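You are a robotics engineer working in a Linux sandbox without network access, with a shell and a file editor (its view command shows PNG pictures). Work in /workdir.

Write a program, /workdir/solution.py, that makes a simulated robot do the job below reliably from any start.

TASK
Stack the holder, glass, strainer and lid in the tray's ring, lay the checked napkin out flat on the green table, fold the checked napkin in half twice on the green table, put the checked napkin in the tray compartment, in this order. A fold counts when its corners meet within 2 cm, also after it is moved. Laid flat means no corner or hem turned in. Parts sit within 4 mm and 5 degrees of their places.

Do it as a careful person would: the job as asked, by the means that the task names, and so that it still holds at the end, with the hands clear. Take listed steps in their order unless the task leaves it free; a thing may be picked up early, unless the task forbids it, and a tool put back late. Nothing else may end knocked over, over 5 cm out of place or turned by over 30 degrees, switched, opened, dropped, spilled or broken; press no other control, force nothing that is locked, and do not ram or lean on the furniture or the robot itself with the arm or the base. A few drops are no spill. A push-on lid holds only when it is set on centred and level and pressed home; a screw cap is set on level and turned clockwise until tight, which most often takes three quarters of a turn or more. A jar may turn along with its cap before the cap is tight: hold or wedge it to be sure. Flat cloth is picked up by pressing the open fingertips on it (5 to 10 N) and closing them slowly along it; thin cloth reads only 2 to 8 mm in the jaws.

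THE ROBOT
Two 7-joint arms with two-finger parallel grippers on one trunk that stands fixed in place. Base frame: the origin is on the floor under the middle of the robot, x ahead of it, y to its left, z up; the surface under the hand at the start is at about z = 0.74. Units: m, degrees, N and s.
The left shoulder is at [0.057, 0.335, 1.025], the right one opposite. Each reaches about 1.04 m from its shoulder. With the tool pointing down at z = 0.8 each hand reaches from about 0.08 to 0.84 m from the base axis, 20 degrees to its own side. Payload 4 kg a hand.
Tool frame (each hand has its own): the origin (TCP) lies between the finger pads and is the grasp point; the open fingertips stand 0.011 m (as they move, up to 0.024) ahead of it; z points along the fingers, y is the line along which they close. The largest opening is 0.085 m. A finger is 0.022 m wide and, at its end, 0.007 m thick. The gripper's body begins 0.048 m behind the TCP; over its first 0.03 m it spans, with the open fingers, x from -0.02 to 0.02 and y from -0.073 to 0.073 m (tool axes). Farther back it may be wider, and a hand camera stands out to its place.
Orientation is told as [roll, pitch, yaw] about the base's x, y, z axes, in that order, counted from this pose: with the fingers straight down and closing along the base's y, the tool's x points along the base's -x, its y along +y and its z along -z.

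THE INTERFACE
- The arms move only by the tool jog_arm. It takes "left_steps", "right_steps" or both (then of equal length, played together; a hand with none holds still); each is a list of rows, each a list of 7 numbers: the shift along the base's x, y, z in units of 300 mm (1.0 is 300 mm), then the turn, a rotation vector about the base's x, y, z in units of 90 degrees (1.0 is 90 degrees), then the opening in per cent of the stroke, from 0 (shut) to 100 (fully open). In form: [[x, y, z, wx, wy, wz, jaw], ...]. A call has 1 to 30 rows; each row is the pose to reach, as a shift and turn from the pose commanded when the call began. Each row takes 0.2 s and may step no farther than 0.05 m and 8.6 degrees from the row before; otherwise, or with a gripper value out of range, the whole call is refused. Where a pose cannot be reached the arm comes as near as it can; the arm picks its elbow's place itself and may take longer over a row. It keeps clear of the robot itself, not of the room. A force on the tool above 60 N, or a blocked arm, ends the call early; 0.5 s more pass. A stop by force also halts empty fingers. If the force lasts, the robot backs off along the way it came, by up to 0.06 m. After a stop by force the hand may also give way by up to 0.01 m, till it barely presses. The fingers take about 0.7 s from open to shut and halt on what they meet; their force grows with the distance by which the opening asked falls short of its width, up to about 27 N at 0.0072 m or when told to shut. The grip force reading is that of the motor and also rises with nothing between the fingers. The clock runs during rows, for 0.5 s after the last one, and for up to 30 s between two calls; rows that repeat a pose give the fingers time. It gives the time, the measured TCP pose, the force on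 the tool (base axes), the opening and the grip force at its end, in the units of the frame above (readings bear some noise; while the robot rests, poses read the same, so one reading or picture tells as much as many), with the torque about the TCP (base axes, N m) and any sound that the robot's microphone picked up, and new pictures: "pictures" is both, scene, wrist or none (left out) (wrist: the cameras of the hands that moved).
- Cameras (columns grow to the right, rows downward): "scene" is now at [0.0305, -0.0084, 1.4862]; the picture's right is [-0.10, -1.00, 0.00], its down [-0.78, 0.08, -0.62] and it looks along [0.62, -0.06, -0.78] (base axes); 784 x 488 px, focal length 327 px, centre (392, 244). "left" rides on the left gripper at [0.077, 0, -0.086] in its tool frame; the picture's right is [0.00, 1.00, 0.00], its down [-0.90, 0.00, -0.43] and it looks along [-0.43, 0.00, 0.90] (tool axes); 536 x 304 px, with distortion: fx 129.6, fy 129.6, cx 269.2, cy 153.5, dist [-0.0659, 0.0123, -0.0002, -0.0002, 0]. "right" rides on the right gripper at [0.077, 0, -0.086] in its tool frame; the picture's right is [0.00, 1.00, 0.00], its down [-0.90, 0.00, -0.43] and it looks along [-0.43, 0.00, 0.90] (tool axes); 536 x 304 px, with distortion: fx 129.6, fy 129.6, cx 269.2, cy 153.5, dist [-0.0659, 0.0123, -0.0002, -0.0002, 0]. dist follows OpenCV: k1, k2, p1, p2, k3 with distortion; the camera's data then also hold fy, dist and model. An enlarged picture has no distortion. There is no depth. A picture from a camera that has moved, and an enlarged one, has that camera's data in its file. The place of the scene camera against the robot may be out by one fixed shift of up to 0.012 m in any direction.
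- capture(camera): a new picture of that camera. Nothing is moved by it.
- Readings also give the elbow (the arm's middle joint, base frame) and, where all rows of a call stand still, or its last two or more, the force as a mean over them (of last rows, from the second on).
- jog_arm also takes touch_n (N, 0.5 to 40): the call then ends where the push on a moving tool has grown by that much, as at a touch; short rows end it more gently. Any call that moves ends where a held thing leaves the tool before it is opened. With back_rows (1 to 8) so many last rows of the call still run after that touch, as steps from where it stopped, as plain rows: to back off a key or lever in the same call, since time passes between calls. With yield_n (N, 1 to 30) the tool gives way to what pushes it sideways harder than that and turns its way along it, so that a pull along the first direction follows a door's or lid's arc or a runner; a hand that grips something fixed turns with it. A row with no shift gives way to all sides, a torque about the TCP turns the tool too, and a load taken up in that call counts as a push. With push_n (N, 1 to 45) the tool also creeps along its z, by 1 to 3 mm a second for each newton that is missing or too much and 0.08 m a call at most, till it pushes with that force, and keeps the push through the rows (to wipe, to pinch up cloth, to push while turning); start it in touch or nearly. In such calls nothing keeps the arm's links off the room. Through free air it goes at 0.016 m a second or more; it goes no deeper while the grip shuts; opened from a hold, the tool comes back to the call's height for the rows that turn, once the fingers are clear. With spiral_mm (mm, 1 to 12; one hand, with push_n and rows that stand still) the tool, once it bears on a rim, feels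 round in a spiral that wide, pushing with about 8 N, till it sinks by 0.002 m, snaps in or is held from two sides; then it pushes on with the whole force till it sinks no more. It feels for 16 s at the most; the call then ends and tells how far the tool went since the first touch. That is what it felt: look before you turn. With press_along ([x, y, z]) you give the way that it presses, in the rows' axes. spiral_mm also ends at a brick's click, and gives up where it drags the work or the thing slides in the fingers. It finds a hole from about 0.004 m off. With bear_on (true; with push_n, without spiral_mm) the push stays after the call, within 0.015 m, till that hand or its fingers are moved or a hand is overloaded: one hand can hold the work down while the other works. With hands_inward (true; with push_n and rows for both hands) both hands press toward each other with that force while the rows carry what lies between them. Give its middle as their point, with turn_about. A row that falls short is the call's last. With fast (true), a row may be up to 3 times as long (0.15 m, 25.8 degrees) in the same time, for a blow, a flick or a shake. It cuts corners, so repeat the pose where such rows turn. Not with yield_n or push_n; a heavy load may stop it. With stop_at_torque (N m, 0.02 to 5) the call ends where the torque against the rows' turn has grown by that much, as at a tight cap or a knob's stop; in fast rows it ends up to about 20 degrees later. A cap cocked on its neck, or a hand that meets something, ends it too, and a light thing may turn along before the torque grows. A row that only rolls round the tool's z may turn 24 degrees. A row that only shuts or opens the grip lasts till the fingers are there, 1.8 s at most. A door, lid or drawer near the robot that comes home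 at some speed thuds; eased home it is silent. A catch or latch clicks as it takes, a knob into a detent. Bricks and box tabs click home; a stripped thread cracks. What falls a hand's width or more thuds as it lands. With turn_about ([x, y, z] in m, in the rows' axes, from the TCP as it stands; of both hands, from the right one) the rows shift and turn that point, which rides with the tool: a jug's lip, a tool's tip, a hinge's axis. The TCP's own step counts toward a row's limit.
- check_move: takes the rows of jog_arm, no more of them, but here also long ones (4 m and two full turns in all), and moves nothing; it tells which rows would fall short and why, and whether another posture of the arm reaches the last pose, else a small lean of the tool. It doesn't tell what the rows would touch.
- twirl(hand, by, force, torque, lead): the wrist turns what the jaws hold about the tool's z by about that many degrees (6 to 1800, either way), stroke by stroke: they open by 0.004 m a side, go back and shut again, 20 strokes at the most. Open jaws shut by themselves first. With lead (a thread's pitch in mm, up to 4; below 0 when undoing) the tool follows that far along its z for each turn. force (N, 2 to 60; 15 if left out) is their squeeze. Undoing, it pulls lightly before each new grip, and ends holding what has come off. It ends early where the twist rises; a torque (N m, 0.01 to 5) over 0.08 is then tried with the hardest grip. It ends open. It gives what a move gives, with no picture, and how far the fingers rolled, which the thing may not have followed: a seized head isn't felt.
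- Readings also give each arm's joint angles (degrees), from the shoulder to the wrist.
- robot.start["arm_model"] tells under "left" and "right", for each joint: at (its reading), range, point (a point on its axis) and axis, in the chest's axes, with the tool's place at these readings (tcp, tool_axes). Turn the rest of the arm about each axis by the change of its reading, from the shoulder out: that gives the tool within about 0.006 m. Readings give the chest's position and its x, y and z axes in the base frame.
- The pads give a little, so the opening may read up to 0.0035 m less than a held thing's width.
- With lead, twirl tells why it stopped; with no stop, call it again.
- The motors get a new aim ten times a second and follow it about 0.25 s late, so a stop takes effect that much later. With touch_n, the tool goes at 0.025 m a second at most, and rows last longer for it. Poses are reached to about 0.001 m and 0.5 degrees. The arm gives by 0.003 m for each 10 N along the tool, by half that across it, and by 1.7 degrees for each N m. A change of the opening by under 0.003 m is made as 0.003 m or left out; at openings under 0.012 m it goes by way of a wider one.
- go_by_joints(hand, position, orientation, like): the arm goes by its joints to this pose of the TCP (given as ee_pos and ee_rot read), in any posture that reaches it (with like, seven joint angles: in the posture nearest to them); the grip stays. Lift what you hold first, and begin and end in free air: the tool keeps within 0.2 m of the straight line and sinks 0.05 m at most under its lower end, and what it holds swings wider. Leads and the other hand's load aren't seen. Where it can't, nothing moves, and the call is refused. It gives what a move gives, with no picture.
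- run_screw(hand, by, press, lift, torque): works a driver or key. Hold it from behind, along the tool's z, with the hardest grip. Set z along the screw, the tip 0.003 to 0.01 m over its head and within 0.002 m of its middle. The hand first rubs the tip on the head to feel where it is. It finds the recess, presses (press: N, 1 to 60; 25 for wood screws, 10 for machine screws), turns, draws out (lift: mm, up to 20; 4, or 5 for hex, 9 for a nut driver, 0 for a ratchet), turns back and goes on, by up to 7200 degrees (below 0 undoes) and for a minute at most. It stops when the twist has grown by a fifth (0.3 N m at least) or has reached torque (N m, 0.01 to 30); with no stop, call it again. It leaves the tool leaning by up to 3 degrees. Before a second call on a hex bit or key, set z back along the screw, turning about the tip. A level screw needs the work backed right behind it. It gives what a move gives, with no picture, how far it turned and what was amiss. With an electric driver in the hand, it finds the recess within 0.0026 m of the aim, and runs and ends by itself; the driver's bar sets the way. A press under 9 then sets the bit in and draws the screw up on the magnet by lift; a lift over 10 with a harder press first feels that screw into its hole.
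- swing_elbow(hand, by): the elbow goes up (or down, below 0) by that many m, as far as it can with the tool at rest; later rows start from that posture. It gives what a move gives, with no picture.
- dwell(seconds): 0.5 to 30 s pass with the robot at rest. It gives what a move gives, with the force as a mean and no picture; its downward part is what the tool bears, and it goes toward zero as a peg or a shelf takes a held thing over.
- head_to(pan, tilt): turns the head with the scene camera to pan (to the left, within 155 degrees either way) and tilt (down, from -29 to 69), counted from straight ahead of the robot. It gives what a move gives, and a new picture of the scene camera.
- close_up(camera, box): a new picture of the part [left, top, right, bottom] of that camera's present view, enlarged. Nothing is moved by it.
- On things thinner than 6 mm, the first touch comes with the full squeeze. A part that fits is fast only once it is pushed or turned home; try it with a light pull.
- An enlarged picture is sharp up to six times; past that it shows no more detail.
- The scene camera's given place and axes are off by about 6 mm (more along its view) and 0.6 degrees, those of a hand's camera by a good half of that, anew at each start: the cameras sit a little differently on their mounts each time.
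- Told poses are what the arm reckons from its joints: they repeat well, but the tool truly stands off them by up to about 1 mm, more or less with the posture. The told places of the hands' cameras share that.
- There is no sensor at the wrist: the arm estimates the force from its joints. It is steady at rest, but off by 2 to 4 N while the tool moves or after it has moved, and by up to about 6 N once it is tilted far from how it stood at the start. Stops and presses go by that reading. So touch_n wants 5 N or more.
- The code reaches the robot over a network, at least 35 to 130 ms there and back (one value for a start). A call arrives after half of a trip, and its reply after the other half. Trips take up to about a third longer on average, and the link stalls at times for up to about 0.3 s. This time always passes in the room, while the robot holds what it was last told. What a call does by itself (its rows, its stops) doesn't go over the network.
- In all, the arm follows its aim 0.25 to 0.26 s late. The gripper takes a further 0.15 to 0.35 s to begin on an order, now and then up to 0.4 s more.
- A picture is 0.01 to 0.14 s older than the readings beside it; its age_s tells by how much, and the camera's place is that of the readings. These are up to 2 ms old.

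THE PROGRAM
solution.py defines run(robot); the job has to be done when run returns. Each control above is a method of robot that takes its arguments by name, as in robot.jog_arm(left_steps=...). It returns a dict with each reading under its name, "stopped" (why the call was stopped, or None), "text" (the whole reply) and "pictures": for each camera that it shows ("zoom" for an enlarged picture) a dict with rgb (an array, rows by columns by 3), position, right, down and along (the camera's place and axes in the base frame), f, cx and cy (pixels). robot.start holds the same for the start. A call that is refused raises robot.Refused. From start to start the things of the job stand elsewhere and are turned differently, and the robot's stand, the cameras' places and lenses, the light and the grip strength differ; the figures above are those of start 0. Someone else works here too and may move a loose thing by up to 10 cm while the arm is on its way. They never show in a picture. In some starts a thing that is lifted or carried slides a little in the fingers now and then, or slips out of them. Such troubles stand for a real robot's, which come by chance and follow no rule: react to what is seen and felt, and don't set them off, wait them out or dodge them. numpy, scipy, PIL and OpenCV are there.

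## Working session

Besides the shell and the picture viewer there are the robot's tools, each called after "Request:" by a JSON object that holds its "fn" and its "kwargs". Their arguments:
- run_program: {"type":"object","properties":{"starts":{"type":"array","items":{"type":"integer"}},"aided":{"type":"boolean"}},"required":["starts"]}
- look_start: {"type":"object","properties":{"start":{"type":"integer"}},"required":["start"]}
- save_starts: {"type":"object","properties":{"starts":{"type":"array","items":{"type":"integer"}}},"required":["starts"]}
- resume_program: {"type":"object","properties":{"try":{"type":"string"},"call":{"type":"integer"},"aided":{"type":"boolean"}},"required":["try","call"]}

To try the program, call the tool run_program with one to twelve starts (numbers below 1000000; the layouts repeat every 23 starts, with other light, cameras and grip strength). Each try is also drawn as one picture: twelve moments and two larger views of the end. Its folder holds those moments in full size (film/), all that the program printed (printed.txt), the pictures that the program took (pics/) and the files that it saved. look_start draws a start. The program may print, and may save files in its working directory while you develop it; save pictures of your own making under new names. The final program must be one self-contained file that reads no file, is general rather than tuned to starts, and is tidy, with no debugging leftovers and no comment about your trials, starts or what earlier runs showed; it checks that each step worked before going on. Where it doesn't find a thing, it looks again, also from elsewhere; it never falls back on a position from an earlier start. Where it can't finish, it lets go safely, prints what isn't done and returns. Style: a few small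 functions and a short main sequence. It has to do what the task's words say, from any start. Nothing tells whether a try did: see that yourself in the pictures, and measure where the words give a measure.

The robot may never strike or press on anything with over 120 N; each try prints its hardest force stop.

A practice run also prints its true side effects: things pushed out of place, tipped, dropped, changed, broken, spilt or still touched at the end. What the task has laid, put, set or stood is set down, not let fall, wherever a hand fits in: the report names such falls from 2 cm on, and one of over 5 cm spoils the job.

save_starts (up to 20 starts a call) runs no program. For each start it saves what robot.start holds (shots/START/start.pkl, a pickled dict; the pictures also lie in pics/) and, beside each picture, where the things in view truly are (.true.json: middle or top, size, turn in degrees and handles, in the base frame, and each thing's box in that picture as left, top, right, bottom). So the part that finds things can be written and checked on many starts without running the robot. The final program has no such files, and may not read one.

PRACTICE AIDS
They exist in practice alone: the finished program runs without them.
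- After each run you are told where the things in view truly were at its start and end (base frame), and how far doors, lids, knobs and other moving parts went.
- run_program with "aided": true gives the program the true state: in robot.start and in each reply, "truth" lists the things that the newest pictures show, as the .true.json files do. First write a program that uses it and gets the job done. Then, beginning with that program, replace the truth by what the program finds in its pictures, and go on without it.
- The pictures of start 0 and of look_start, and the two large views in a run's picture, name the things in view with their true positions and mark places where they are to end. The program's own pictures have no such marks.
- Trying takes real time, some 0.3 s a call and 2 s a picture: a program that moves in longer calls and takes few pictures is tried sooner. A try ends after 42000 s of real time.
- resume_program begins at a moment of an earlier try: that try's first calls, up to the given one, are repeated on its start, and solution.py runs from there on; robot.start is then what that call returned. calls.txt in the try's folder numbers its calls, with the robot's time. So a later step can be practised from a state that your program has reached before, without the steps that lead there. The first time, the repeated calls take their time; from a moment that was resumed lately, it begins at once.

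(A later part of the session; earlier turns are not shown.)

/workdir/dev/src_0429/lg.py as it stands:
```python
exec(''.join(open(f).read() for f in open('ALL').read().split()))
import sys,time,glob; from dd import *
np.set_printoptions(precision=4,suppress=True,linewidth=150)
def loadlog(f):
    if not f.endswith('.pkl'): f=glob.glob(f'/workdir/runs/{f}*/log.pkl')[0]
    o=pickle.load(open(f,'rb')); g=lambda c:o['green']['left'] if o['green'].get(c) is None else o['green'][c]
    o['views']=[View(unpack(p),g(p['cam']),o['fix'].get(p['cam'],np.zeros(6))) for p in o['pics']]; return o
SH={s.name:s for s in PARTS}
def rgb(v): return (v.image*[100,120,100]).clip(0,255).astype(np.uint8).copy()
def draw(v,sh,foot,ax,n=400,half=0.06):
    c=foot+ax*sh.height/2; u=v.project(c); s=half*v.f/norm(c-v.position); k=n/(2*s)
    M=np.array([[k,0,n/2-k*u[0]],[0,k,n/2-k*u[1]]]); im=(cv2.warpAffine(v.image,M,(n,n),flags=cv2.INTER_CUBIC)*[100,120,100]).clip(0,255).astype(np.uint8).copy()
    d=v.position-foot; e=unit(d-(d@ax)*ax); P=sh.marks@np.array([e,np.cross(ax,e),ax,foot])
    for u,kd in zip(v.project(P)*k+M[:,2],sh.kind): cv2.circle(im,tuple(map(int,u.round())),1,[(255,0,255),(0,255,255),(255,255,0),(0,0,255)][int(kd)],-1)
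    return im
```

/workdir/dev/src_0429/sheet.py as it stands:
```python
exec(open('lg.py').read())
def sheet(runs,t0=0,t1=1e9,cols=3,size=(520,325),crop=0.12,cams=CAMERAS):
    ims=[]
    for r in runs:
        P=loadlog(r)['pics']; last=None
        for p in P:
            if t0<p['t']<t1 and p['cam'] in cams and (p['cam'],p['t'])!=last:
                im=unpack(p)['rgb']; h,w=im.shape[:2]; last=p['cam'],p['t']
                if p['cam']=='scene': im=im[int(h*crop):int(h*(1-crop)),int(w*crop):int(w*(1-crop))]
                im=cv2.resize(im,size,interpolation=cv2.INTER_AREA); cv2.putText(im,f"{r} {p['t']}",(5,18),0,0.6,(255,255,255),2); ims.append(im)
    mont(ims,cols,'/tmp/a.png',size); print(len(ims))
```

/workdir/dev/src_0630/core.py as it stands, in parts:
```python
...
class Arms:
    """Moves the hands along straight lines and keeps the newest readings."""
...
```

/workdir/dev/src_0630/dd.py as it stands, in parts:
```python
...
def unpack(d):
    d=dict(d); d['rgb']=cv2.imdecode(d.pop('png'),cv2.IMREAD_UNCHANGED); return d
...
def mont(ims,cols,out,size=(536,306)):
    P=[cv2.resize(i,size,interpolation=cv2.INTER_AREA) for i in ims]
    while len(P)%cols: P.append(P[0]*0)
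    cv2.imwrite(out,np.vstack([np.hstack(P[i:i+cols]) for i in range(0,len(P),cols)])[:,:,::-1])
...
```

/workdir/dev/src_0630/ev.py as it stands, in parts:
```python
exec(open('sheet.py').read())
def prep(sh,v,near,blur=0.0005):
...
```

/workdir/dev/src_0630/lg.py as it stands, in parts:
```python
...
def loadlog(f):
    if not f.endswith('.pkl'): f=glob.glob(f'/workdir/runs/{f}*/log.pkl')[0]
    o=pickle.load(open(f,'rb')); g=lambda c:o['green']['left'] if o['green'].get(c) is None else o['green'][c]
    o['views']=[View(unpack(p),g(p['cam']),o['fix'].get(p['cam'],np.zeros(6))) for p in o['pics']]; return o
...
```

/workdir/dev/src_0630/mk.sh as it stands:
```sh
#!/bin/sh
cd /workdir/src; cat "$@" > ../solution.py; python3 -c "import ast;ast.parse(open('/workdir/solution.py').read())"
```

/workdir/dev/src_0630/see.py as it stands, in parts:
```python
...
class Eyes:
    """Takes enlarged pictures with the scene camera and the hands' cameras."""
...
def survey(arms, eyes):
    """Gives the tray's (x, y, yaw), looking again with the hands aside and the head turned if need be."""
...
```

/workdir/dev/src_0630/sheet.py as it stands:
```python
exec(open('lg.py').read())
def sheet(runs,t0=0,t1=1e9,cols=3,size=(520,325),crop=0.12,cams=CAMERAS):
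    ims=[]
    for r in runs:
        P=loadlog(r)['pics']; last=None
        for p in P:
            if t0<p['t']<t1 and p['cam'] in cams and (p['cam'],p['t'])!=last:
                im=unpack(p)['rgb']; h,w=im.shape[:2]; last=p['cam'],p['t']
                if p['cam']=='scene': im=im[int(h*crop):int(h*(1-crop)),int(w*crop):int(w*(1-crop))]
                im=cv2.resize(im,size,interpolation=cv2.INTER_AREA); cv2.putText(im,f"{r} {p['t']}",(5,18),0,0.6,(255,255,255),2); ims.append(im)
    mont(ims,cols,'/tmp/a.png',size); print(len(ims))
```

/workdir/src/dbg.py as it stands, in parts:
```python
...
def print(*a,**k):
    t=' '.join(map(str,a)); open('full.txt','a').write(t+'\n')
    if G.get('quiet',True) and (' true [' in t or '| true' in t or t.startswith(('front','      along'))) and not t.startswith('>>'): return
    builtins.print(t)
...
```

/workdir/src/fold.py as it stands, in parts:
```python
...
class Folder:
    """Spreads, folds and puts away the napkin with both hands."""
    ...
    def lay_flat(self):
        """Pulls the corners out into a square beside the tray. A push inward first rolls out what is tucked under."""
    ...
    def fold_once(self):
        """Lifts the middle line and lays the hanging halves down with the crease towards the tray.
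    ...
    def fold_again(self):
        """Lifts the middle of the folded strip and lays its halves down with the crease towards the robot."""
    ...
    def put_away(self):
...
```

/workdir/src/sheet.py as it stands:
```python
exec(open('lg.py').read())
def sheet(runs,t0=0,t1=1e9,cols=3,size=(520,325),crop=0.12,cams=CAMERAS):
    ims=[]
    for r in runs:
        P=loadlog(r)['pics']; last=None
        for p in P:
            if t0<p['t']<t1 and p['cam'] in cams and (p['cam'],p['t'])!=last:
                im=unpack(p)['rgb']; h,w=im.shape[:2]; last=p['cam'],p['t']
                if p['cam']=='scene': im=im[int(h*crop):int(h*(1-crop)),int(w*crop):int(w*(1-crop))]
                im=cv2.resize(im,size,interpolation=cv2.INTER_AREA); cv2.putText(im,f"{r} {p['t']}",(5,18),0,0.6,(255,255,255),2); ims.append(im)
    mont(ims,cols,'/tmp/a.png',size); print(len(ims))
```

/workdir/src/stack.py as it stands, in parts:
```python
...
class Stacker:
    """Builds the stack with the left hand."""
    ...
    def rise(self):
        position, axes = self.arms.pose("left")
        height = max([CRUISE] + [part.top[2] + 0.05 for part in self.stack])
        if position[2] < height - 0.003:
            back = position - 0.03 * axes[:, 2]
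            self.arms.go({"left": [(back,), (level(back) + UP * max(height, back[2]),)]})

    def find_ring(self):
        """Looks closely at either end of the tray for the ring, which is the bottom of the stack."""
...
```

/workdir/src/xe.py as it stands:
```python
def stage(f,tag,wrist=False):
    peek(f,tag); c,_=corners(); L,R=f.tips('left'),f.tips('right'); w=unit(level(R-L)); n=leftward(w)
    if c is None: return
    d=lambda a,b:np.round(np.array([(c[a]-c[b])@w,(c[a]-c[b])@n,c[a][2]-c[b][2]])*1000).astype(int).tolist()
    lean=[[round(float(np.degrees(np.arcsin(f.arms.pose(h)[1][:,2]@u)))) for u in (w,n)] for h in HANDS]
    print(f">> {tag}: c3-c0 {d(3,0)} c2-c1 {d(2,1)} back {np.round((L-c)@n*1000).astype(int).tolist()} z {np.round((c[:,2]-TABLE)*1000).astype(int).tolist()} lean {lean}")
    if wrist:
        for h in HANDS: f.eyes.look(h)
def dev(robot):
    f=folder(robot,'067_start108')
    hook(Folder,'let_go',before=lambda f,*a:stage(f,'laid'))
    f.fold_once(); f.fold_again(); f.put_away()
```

View /tmp/a.png

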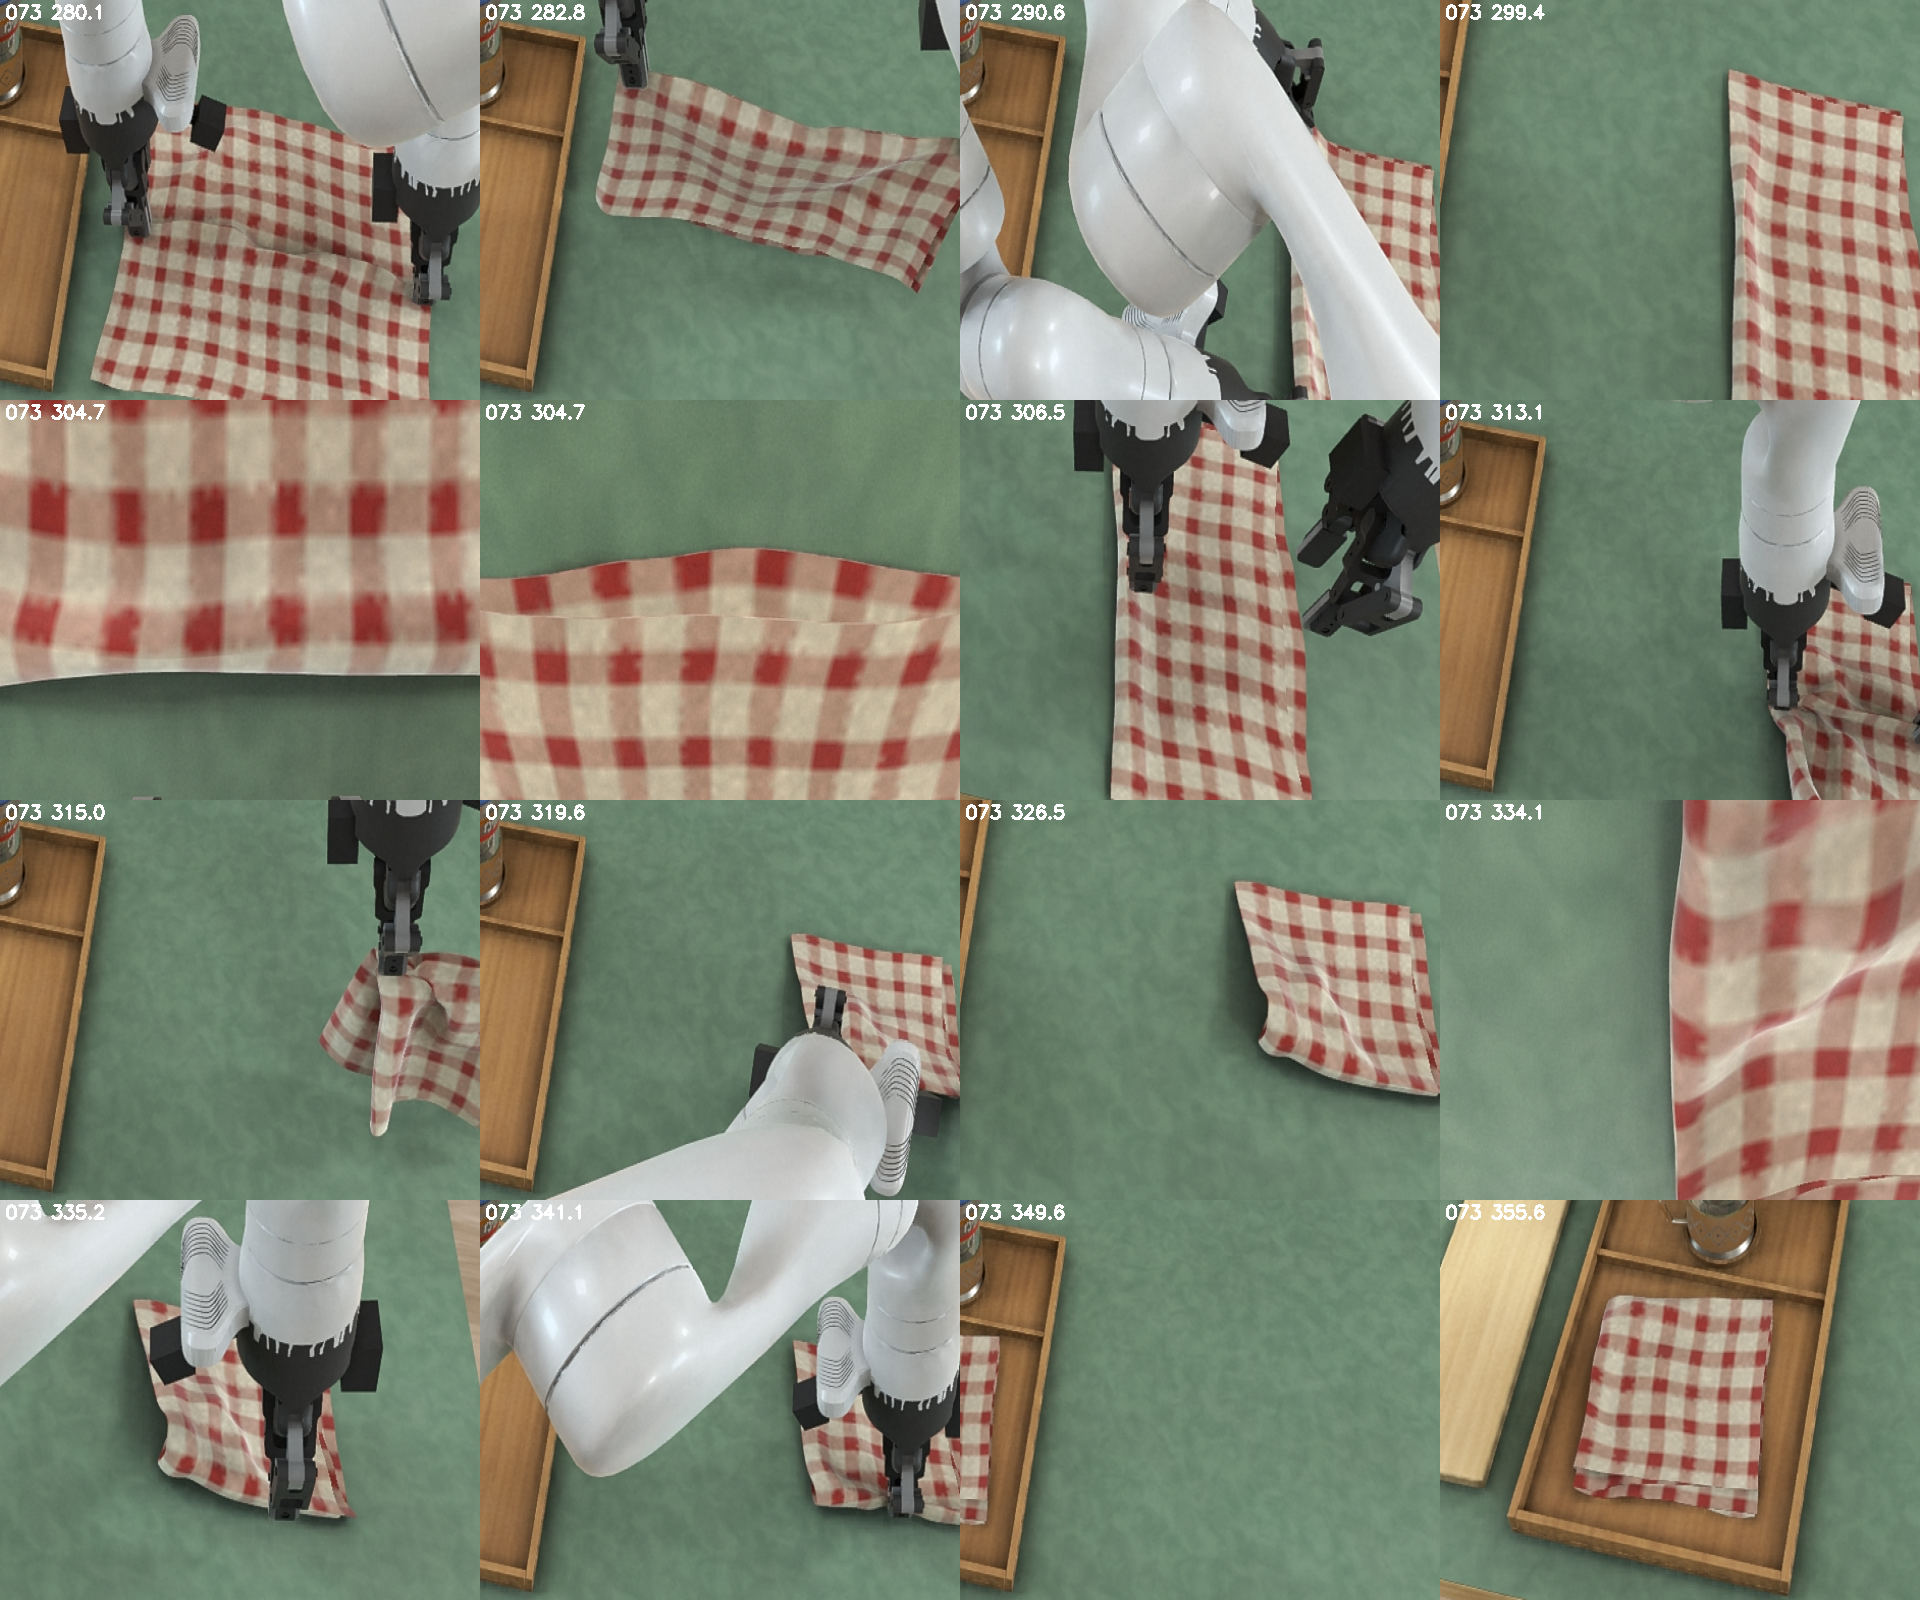

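```bash
cd /workdir/runs; for d in 03[6-9]* 04* 05* 06[0-7]* 073*; do grep -hE "VARIANT|>> (fold_once|fold_again|put_away|hang|fold1|fold2|end|laid|slide|tow)|stagger" $d/printed.txt | cut -c1-150 | sed "s/^/${d:0:3} /"; done | sed 's/, /,/g' | head -120
```

```text
037 sweep 0.007 F=[1.0,-0.3,1.6] dy [0. 2. 2. 0.] dx [ 2. -1. -1.  2.] stagger near/far [ 1. -4.] top 0.754
037 sweep 0.005 F=[0.1,0.5,0.1] dy [4. 7. 7. 3.] dx [3. 1. 1. 3.] stagger near/far [ 2. -4.] top 0.754
037 drag 50 0.025 6 dy [21. 25. 24. 20.] dx [ 3. -1.  1.  2.] stagger near/far [ 3. -3.] top 0.754
037 drag 0 0.025 6 dy [21. 23. 24. 21.] dx [2. 2. 1. 2.] stagger near/far [ 3. -4.] top 0.753
037 drag 0 0.025 14 dy [22. 26. 25. 22.] dx [1. 1. 2. 1.] stagger near/far [ 3. -3.] top 0.753
037 drag 0 0.06 6 dy [23. 23. 23. 23.] dx [1. 0. 0. 2.] stagger near/far [ 3. -3.] top 0.753
038 VARIANT a1 {'bias': (0.005,0.006)}
038 >> hang1: c3-c0 [-4,-6,-27] c2-c1 [10,-4,-32] c1-c0 [-37,-311,-16] c2-c0 [-27,-315,-48] max 320
038 >> laid1: c3-c0 [-2,-20,-1] c2-c1 [1,-38,0] c1-c0 [316,-6,0] c2-c0 [317,-44,0] max 320
038       stagger [-10.5 -11.7]
039 VARIANT a2 {'bias': (0.005,0.006),'insets': (0.005,0.006),'pitches': (14,-12)}
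039 >> hang1: c3-c0 [3,3,-4] c2-c1 [2,2,1] c1-c0 [-16,-311,3] c2-c0 [-14,-309,4] max 315
039 >> laid1: c3-c0 [-1,3,0] c2-c1 [-2,2,-1] c1-c0 [318,-8,1] c2-c0 [316,-6,0] max 319
039       stagger [9.6 9.7]
040 VARIANT b1 {}
040       stagger [9.7 9.7]
040 >> hang2: c3-c0 [3,1,-3] c2-c1 [-3,11,-5] c1-c0 [27,-1,1] c2-c0 [24,10,-4] max 27
041 VARIANT b2 {'pitches': (14,-24),'insets': (-0.002,0.004)}
041       stagger [9.6 9.8]
041 >> hang2: c3-c0 [4,7,-7] c2-c1 [-1,15,-6] c1-c0 [27,0,-1] c2-c0 [26,15,-7] max 31
042 VARIANT c1 {}
043 VARIANT d1 {}
044 VARIANT e1 {'pitches': (14,-8)}
044       stagger [9.6 9.6]
044 >> hang2: c3-c0 [2,4,-3] c2-c1 [-5,10,-4] c1-c0 [22,4,0] c2-c0 [17,14,-4] max 22
044 >> laid2: c3-c0 [-4,-3,0] c2-c1 [-10,-7,0] c1-c0 [-8,8,0] c2-c0 [-18,1,0] max 18
045 VARIANT f1 {'bias': (-0.004,-0.0015)}
045       stagger [9.6 9.7]
045 >> hang2: c3-c0 [2,4,-3] c2-c1 [-13,11,-6] c1-c0 [27,3,2] c2-c0 [14,14,-4] max 27
045 >> laid2: c3-c0 [-5,-3,0] c2-c1 [-10,-10,0] c1-c0 [-8,10,0] c2-c0 [-18,0,0] max 18
046 VARIANT f2 {'bias': (-0.0015,-0.0015),'insets': (0.005,0.0035)}
046       stagger [9.7 9.6]
046 >> hang2: c3-c0 [2,3,-4] c2-c1 [2,13,-7] c1-c0 [16,-1,3] c2-c0 [18,12,-4] max 22
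046 >> laid2: c3-c0 [-6,-3,0] c2-c1 [-11,-9,0] c1-c0 [-7,10,0] c2-c0 [-18,1,0] max 18
047 VARIANT f3 {'bias': (-0.0015,-0.0015),'stages': ((42,42,34,26,26),(18,0)),'pull': 0.0001}
047       stagger [9.8 9.5]
048 VARIANT g1 {'y': -0.04,'stop': 1,'rolls': ((-5,-5),(-5,-5),(-8,-8),(-15,-15),(-25,-25))}
048       stagger [9.6 9.6]
048 >> hang2: c3-c0 [5,2,-3] c2-c1 [-12,12,-5] c1-c0 [32,-1,3] c2-c0 [20,11,-2] max 32
048 >> laid2: c3-c0 [-4,-3,0] c2-c1 [-11,-9,0] c1-c0 [-9,9,0] c2-c0 [-20,0,0] max 20
049 VARIANT g2 {'y': -0.04,'stop': 1,'rolls': ((0,-10),(0,-25),(0,-25),(-5,-25),(-15,-25))}
049       stagger [9.5 9.6]
049 >> hang2: c3-c0 [4,0,-2] c2-c1 [2,10,-6] c1-c0 [18,-2,3] c2-c0 [20,8,-3] max 22
049 >> laid2: c3-c0 [-6,-2,0] c2-c1 [-10,-6,0] c1-c0 [-11,8,0] c2-c0 [-21,2,0] max 21
050 VARIANT g3 {'oblique': 20,'stop': 1}
050       stagger [9.6 9.6]
050 >> hang2: c3-c0 [2,2,-3] c2-c1 [3,10,-4] c1-c0 [16,2,1] c2-c0 [19,12,-3] max 23
050 >> laid2: c3-c0 [2,5,0] c2-c1 [-11,-7,0] c1-c0 [5,20,-1] c2-c0 [-6,13,-1] max 21
051 VARIANT h1 ({},{})
051       stagger [9.6 9.7]
051 >> hang2: c3-c0 [3,1,-4] c2-c1 [0,8,-3] c1-c0 [15,-6,1] c2-c0 [15,2,-2] max 16
051 >> laid2: c3-c0 [-11,-8,0] c2-c1 [-5,-16,0] c1-c0 [-11,9,-1] c2-c0 [-16,-7,-1] max 17
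052 VARIANT h2 ({'oblique': 9,'rolls': ((-35,-10),(-38,-15),(-40,-28),(-40,-36))},{'pitches': (14,-7),'stages': ((66,66,58,50,42,42),(34,
052       stagger [9.7 9.6]
052 >> hang2: c3-c0 [8,7,-8] c2-c1 [4,10,-5] c1-c0 [13,-3,-1] c2-c0 [17,7,-6] max 19
052 >> laid2: c3-c0 [-7,-8,0] c2-c1 [-15,-13,0] c1-c0 [15,14,-1] c2-c0 [0,1,-1] max 31
053 VARIANT i1 {}
053 >> hang: c3-c0 [-2,3,-5] c2-c1 [1,3,-5] c1-c0 [-9,24,-5] c2-c0 [-8,27,-10] max 30
054 VARIANT i2 {'rot': True}
054 >> hang: c3-c0 [6,7,-3] c2-c1 [-4,-8,-5] c1-c0 [33,24,1] c2-c0 [29,16,-4] max 41
055 VARIANT j1 {}
056 VARIANT j2 {'R': 0.02}
057 VARIANT k1 {'out': 0.0}
058 VARIANT k2 {'out': 0.1,'inside': 0.018}
059       stagger [9.7 9.6]
059 >> hang: c3-c0 [2,3,-4] c2-c1 [3,11,-5] c1-c0 [10,2,2] c2-c0 [13,13,-3] max 19
059 >> fold_again: c3-c0 [10,4,0] c2-c1 [0,7,0] c1-c0 [10,0,3] c2-c0 [10,7,3] max 13
059 >> put_away: c3-c0 [3,-3,0] c2-c1 [4,3,-2] c1-c0 [6,-1,4] c2-c0 [10,2,2] max 10
061 >> hang: c3-c0 [11,-2,-7] c2-c1 [1,-1,2] c1-c0 [-32,-313,-10] c2-c0 [-31,-314,-8] max 316
061 >> fold_once: c3-c0 [0,-6,0] c2-c1 [1,6,0] c1-c0 [318,-12,1] c2-c0 [319,-6,1] max 319
061       stagger [14.4 13.3]
061 >> hang: c3-c0 [0,1,-3] c2-c1 [-8,13,-7] c1-c0 [34,-2,5] c2-c0 [26,11,-2] max 35
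061 >> fold_again: c3-c0 [4,-2,1] c2-c1 [1,11,0] c1-c0 [11,-1,3] c2-c0 [12,10,3] max 16
061 >> hang: c3-c0 [19,0,3] c2-c1 [0,-1,0] c1-c0 [-26,-310,-9] c2-c0 [-26,-311,-9] max 314
061 >> fold_once: c3-c0 [-2,-3,-1] c2-c1 [1,2,-1] c1-c0 [315,-12,0] c2-c0 [316,-10,-1] max 318
061       stagger [12.8 13. ]
061 >> hang: c3-c0 [0,-4,-6] c2-c1 [-1,9,-4] c1-c0 [31,-5,-1] c2-c0 [30,4,-5] max 31
061 >> fold_again: c3-c0 [15,1,0] c2-c1 [1,7,-1] c1-c0 [19,3,3] c2-c0 [20,10,2] max 22
067 >> hang: c3-c0 [13,-4,-2] c2-c1 [0,-4,2] c1-c0 [-20,-311,-12] c2-c0 [-20,-315,-10] max 316
067 >> fold_once: c3-c0 [6,-3,1] c2-c1 [13,23,1] c1-c0 [313,-10,0] c2-c0 [326,13,1] max 326
067       stagger [8.6 8.8]
067 >> hang: c3-c0 [-31,87,-31] c2-c1 [-3,70,-38] c1-c0 [19,4,7] c2-c0 [16,74,-31] max 104
067 >> hang: c3-c0 [1,2,-2] c2-c1 [2,1,0] c1-c0 [-20,-310,-1] c2-c0 [-18,-309,-1] max 313
067 >> fold_once: c3-c0 [0,-6,0] c2-c1 [3,8,1] c1-c0 [316,-11,0] c2-c0 [319,-3,1] max 319
067       stagger [11.6 11.6]
067 >> hang: c3-c0 [1,-1,-10] c2-c1 [0,12,-4] c1-c0 [15,-1,-4] c2-c0 [15,11,-8] max 20
067 >> fold_again: c3-c0 [15,7,0] c2-c1 [2,13,1] c1-c0 [14,5,2] c2-c0 [16,18,3] max 24
067 >> put_away: c3-c0 [6,-7,0] c2-c1 [10,2,0] c1-c0 [9,-6,3] c2-c0 [19,-4,3] max 20
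073 >> hang: c3-c0 [4,-4,0] c2-c1 [-4,-6,2] c1-c0 [-18,-309,-4] c2-c0 [-22,-315,-2] max 316
073 >> laid: c3-c0 [3,-5,0] c2-c1 [8,1,-4] back [133,139,138,138] z [1,6,2,1] lean [[14,-50],[14,-41]]
073 >> fold_once: c3-c0 [3,-5,0] c2-c1 [8,1,-4] c1-c0 [312,-6,5] c2-c0 [320,-5,1] max 320
073       stagger [-11.2 -11.3]
073 >> hang: c3-c0 [1,-1,-2] c2-c1 [-6,4,-3] c1-c0 [37,12,4] c2-c0 [31,16,1] max 39
073 >> laid: c3-c0 [0,5,2] c2-c1 [-6,0,-6] back [-134,-139,-139,-139] z [1,10,4,3] lean [[14,42],[-12,42]]
073 >> fold_again: c3-c0 [6,0,2] c2-c1 [1,5,-4] c1-c0 [5,12,7] c2-c0 [6,17,3] max 18
073 >> laid: c3-c0 [2,2,0] c2-c1 [0,2,-3] back [54,37,35,52] z [9,13,10,9] lean [[20,0],[0,0]]
073 >> put_away: c3-c0 [1,-1,1] c2-c1 [3,0,-3] c1-c0 [16,1,5] c2-c0 [19,1,2] max 19
```

```bash
cd /workdir/src; python3 - <<'EOF'
x=open('xe.py').read()
st=x[:x.index('def dev')]
open('dbg.py','a').write(st)
open('xe.py','w').write(x[x.index('def dev'):])
open('xc.py','w').write('''def dev(robot):
    arms=Arms(robot); eyes=Eyes(robot,arms); st=Stacker(arms,eyes,survey(arms,eyes)); st.find_ring(); st.rise()
    f=Folder(arms,eyes,st.tray); f.lay_flat(); f.fold_once(); f.fold_again(); f.put_away()
''')
EOF
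./mk.sh $(cat ALL) dbg.py xc.py
```

```text
(no output)
```

Request:
{"fn": "run_program", "kwargs": {"starts": [117,139,138], "aided": true}}

```text
start 117: the program ran to its end; ended at 130 s after 96 calls; force stops 0; side effects: none; picture: runs/074_start117/film.png
truly, at the start (base frame, m): glass holder middle [0.749, 0.306, 0.781], turned 66.0 degrees; tea glass middle [0.658, 0.25, 0.795], turned -90.0 degrees; tea strainer middle [0.575, 0.25, 0.783], turned -90.0 degrees; strainer lid middle [0.496, 0.31, 0.763], turned -103.0 degrees; checked napkin middle [0.634, -0.294, 0.752], its own corners [[0.567, -0.177, 0.741], [0.437, -0.3, 0.741], [0.71, -0.409, 0.741], [0.832, -0.28, 0.741]], 56% lying open; green table top [0.765, -0.04, 0.74], turned -90.0 degrees; tray compartment top [0.578, 0.045, 0.746], turned -90.0 degrees; narrow board middle [0.63, 0.25, 0.746], turned -90.0 degrees; tea tray middle [0.63, 0.045, 0.75], turned -90.0 degrees
truly, at the end (base frame, m): glass holder middle [0.749, 0.306, 0.781], turned 66.0 degrees; tea glass middle [0.658, 0.25, 0.795], turned -90.0 degrees; tea strainer middle [0.575, 0.25, 0.783], turned -90.0 degrees; strainer lid middle [0.496, 0.31, 0.763], turned -103.0 degrees; checked napkin middle [0.586, 0.059, 0.749], its own corners [[0.512, -0.019, 0.747], [0.519, -0.023, 0.751], [0.521, -0.021, 0.749], [0.515, -0.024, 0.747]], 27% lying open; green table top [0.765, -0.04, 0.74], turned -90.0 degrees; tray compartment top [0.578, 0.045, 0.746], turned -90.0 degrees; narrow board middle [0.63, 0.25, 0.746], turned -90.0 degrees; tea tray middle [0.63, 0.045, 0.75], turned -90.0 degrees
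8.8 tray [0.6298 0.0448 0.0586] {'scene': [2.7, 5.0, -13.9, -5.7, 0.7, 13.8], 'left': [-1.3, -2.3, 0.9, 2.0, -2.4, 2.6], 'right': [1.6, 0.9, 3.1, 2.2, -3.7, 0.6]} [0.63, 0.045, 0.75]
52.8 == lay_flat done; real 289
55.6 sight -0.2786763883217701 shift [[0.2, 0.5], [-0.2, -0.3]] ends [[0.6141, -0.1174], [0.6126, -0.4293]]
63.0 pinch True [(0.002, 36.0, 7.3), (0.002, 35.8, 7.1)] drift [3.0, 1.2]
>> hang: c3-c0 [0, 0, -2] c2-c1 [0, 0, -3] c1-c0 [-13, -310, 6] c2-c0 [-13, -310, 3] max 310
      grips [(0.002, 35.9), (0.002, 35.9)]
70.9   NEAR stack right 0.019
72.5   NEAR stack right 0.024
79.4 == fold_once done; real 518
>> fold_once: c3-c0 [0, -4, -1] c2-c1 [3, 1, -1] c1-c0 [313, -4, 1] c2-c0 [316, -3, 0] max 316
82.5 sight -0.1961587655463407 shift [[0.5, 1.8], [-0.1, -0.5]] ends [[0.5905, -0.1729], [0.5889, -0.335]]
      stagger [ 14.  -14.5]
90.8 pinch True [(0.0025, 36.1, 7.2), (0.0031, 35.7, 8.1)] drift [0.5, 1.4]
>> hang: c3-c0 [2, -3, -8] c2-c1 [3, 9, -5] c1-c0 [19, -3, -1] c2-c0 [22, 6, -6] max 24
      grips [(0.0025, 36.1), (0.0028, 36.2)]
102.3 == fold_again done; real 722
>> fold_again: c3-c0 [12, 3, 0] c2-c1 [1, 4, -2] c1-c0 [11, 2, 4] c2-c0 [12, 6, 2] max 14
117.1 pinch True [(0.0028, 35.6, 3.5)] drift [12.8]
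>> scooped: c3-c0 [12, 2, 0] c2-c1 [0, 4, -1] c1-c0 [8, 3, 4] c2-c0 [8, 7, 3] max 12
129.8 == put_away done; real 937
>> put_away: c3-c0 [3, -5, 0] c2-c1 [2, 2, -2] c1-c0 [7, -4, 4] c2-c0 [9, -2, 2] max 9
real 937.292603969574

start 139: the program ran to its end; ended at 98 s after 63 calls; force stops 0; side effects: none; picture: runs/074_start139/film.png
truly, at the start (base frame, m): glass holder middle [0.712, 0.372, 0.774], turned 6.0 degrees; tea glass middle [0.578, 0.415, 0.795], turned -13.0 degrees; tea strainer middle [0.47, 0.384, 0.783], turned -90.0 degrees; strainer lid middle [0.389, 0.403, 0.766], turned 74.0 degrees; checked napkin middle [0.562, -0.107, 0.751], its own corners [[0.485, 0.031, 0.741], [0.366, -0.135, 0.741], [0.649, -0.214, 0.741], [0.757, -0.072, 0.741]], 57% lying open; green table top [0.665, 0.11, 0.74], turned -90.0 degrees; tray compartment top [0.478, 0.195, 0.746], turned -90.0 degrees; narrow board middle [0.525, 0.384, 0.746], turned -90.0 degrees; tea tray middle [0.53, 0.195, 0.75], turned -90.0 degrees
truly, at the end (base frame, m): glass holder middle [0.712, 0.372, 0.774], turned 6.0 degrees; tea glass middle [0.578, 0.415, 0.795], turned -13.0 degrees; tea strainer middle [0.47, 0.384, 0.783], turned -90.0 degrees; strainer lid middle [0.389, 0.403, 0.766], turned 74.0 degrees; checked napkin middle [0.491, -0.243, 0.744], its own corners [[0.337, -0.251, 0.741], [0.643, -0.326, 0.741], [0.646, -0.295, 0.741], [0.349, -0.232, 0.741]], 45% lying open; green table top [0.665, 0.11, 0.74], turned -90.0 degrees; tray compartment top [0.478, 0.195, 0.746], turned -90.0 degrees; tea tray middle [0.53, 0.195, 0.75], turned -90.0 degrees; narrow board middle [0.525, 0.384, 0.746], turned -90.0 degrees
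8.8 tray [0.5297 0.1959 0.0159] {'scene': [-2.3, -4.6, -14.6, 2.8, -0.3, -17.8], 'left': [-3.0, -1.2, -1.0, 1.5, -0.8, -1.3], 'right': [-2.5, 0.6, -4.9, 1.2, 0.9, -4.8]} [0.53, 0.195, 0.75]
58.0 == lay_flat done; real 300
62.3 sight -0.27789655512080724 shift [[0.4, 0.6], [0.3, 2.1]] ends [[0.5147, 0.0301], [0.5057, -0.2798]]
75.0 pinch True [(0.0019, 23.8, 2.8), (0.0031, 6.4, 3.1)] drift [-1.0, 0.4]
>> hang: c3-c0 [8, -6, -5] c2-c1 [-1, -3, -1] c1-c0 [-21, -315, -8] c2-c0 [-22, -318, -9] max 319
      grips [(0.0019, 24.2), (0.0024, 4.2)]
86.5   ! left hand out of reach, approached as far as the arm can: row 2 (row 2: the arm would meet the other arm; short by 0.023 m and 5.0 degrees)
TROUBLE the first fold has not come out even
real 672.9614176750183

start 138: the program ran to its end; ended at 113 s after 74 calls; force stops 0; side effects: tea napkin is still touched; picture: runs/074_start138/film.png
truly, at the start (base frame, m): glass holder middle [0.759, 0.194, 0.779], turned 115.0 degrees; tea glass middle [0.621, 0.229, 0.795], turned 45.0 degrees; tea strainer middle [0.531, 0.211, 0.783], turned -92.0 degrees; strainer lid middle [0.412, 0.24, 0.763], turned -164.0 degrees; checked napkin middle [0.632, -0.328, 0.751], its own corners [[0.587, -0.175, 0.741], [0.435, -0.311, 0.741], [0.694, -0.449, 0.741], [0.83, -0.337, 0.741]], 57% lying open; green table top [0.715, -0.09, 0.74], turned -90.0 degrees; tray compartment top [0.528, -0.005, 0.746], turned -90.0 degrees; narrow board middle [0.586, 0.209, 0.746], turned -92.0 degrees; tea tray middle [0.58, -0.005, 0.75], turned -90.0 degrees
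truly, at the end (base frame, m): glass holder middle [0.759, 0.194, 0.779], turned 115.0 degrees; tea glass middle [0.621, 0.229, 0.795], turned 45.0 degrees; tea strainer middle [0.531, 0.211, 0.783], turned -92.0 degrees; strainer lid middle [0.412, 0.24, 0.763], turned -164.0 degrees; checked napkin middle [0.537, -0.316, 0.784], its own corners [[0.477, -0.413, 0.741], [0.59, -0.403, 0.742], [0.593, -0.401, 0.741], [0.479, -0.408, 0.742]], 25% lying open; green table top [0.715, -0.09, 0.74], turned -90.0 degrees; tray compartment top [0.528, -0.005, 0.746], turned -90.0 degrees; tea tray middle [0.58, -0.005, 0.75], turned -90.0 degrees; narrow board middle [0.586, 0.209, 0.746], turned -92.0 degrees
9.0 tray [ 0.5801 -0.0039  0.1122] {'scene': [-1.4, 1.6, -15.8, 11.7, 2.4, -4.2], 'left': [-0.6, -0.8, 2.5, 3.5, 2.6, 8.0], 'right': [3.0, -3.1, 0.2, 3.3, 2.2, 3.7]} [0.58, -0.005, 0.75]
59.0 == lay_flat done; real 311
62.9 sight -0.2924114938151565 shift [[0.4, 1.2], [-1.4, -0.6]] ends [[0.5668, -0.1699], [0.5578, -0.4843]]
75.7 pinch True [(0.0019, 34.3, 5.8), (0.0024, 8.7, 5.1)] drift [0.1, 1.4]
>> hang: c3-c0 [-1, -3, -4] c2-c1 [-2, -3, 4] c1-c0 [-29, -314, -9] c2-c0 [-31, -317, -5] max 319
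      grips [(0.0019, 33.6), (0.0019, 8.7)]
83.9   NEAR stack right 0.011
85.6   NEAR stack right 0.019
92.5 == fold_once done; real 601
>> fold_once: c3-c0 [3, -7, 0] c2-c1 [3, 3, 0] c1-c0 [319, -11, 1] c2-c0 [322, -8, 1] max 322
97.3 sight -0.27744417211543715 shift [[4.6, 2.9], [-0.8, -0.8]] ends [[0.5404, -0.2132], [0.5367, -0.376]]
      stagger [-12.5 -13.2]
111.2 pinch True [(0.0065, 5.4, 4.5), (0.0031, 33.8, 2.9)] drift [-0.7, 0.7]
112.8   STOP stopped in row 5 (left hand): the held thing left the tool; the commanded pose is now the measured one
112.8   ! stopped in row 5 (left hand): the held thing left the tool; the commanded pose is now the measured one
TROUBLE what the hand held has slipped out
real 800.4618515968323
```

```bash
cd /workdir/src; python3 - <<EOF
exec(open('sheet.py').read())
def pick(r,ts,crop=0.1):
    o=loadlog(r); out=[]
    for p in o['pics']:
        if any(abs(p['t']-t)<0.35 for t in ts):
            im=unpack(p)['rgb']; h,w=im.shape[:2]; im=cv2.resize(im[int(h*crop):int(h*(1-crop)),int(w*crop):int(w*(1-crop))],(480,400),interpolation=cv2.INTER_AREA); cv2.putText(im,f"{r} {p['cam']} {p['t']}",(5,18),0,0.6,(255,255,255),2); out.append(im)
    return out
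for r in ('074_start139','074_start138'): print([(p['cam'],p['t']) for p in loadlog(r)['pics'] if p['t']>55])
EOF
tail -22 ../runs/074_start138/calls.txt | cut -c1-220
```

```text
[('scene', 58.0), ('left', 62.3), ('right', 62.3), ('right', 62.3), ('scene', 64.7), ('scene', 75.0), ('scene', 77.6), ('scene', 97.8)]
[('scene', 59.0), ('left', 62.9), ('right', 62.9), ('right', 62.9), ('scene', 64.8), ('scene', 75.7), ('scene', 77.7), ('scene', 92.5), ('left', 97.3), ('right', 97.3), ('scene', 99.0), ('scene', 111.2)]
53 75.7 s jog_arm
54 75.7 s close_up
55 77.7 s jog_arm
56 77.8 s close_up
57 79.9 s jog_arm
58 83.9 s jog_arm
59 85.6 s jog_arm
60 87.6 s jog_arm
61 92.5 s jog_arm
62 92.6 s close_up
63 95.3 s jog_arm
64 97.3 s jog_arm
65 97.4 s close_up
66 97.5 s close_up
67 99.0 s jog_arm
68 99.1 s close_up
69 101.1 s jog_arm
70 103.3 s jog_arm
71 105.4 s jog_arm
72 111.2 s jog_arm
73 111.3 s close_up
74 112.8 s jog_arm
```

```bash
cd /workdir/src; cat >> sheet.py <<'EOF'
def shots(r,ts,crop=0.1,size=(480,400)):
    o=loadlog(r); out=[]
    for p in o['pics']:
        if any(abs(p['t']-t)<0.35 for t in ts):
            im=unpack(p)['rgb']; h,w=im.shape[:2]; im=cv2.resize(im[int(h*crop):int(h*(1-crop)),int(w*crop):int(w*(1-crop))],size,interpolation=cv2.INTER_AREA); cv2.putText(im,f"{r} {p['cam']} {p['t']}",(5,18),0,0.6,(255,255,255),2); out.append(im)
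    return out
EOF
python3 - <<EOF
exec(open('sheet.py').read())
ims=shots('074_start139',[58,75,77.6,97.8])+shots('074_start138',[92.5,97.3,111.2])
mont(ims,4,'/tmp/a.png',(480,400))
EOF
ls ../runs/074_start139/film; tail -12 ../runs/074_start139/calls.txt
```

```text
00_0s.png
01_5s.png
02_22s.png
03_29s.png
04_35s.png
05_45s.png
06_51s.png
07_65s.png
08_75s.png
09_86s.png
10_98s.png
11_98s.png
52 69.2 s jog_arm
53 75.0 s jog_arm
54 75.0 s close_up
55 77.6 s jog_arm
56 77.6 s close_up
57 79.8 s jog_arm
58 86.5 s jog_arm
59 89.4 s jog_arm
60 91.7 s jog_arm
61 93.6 s jog_arm
62 97.8 s jog_arm
63 97.8 s close_up
```

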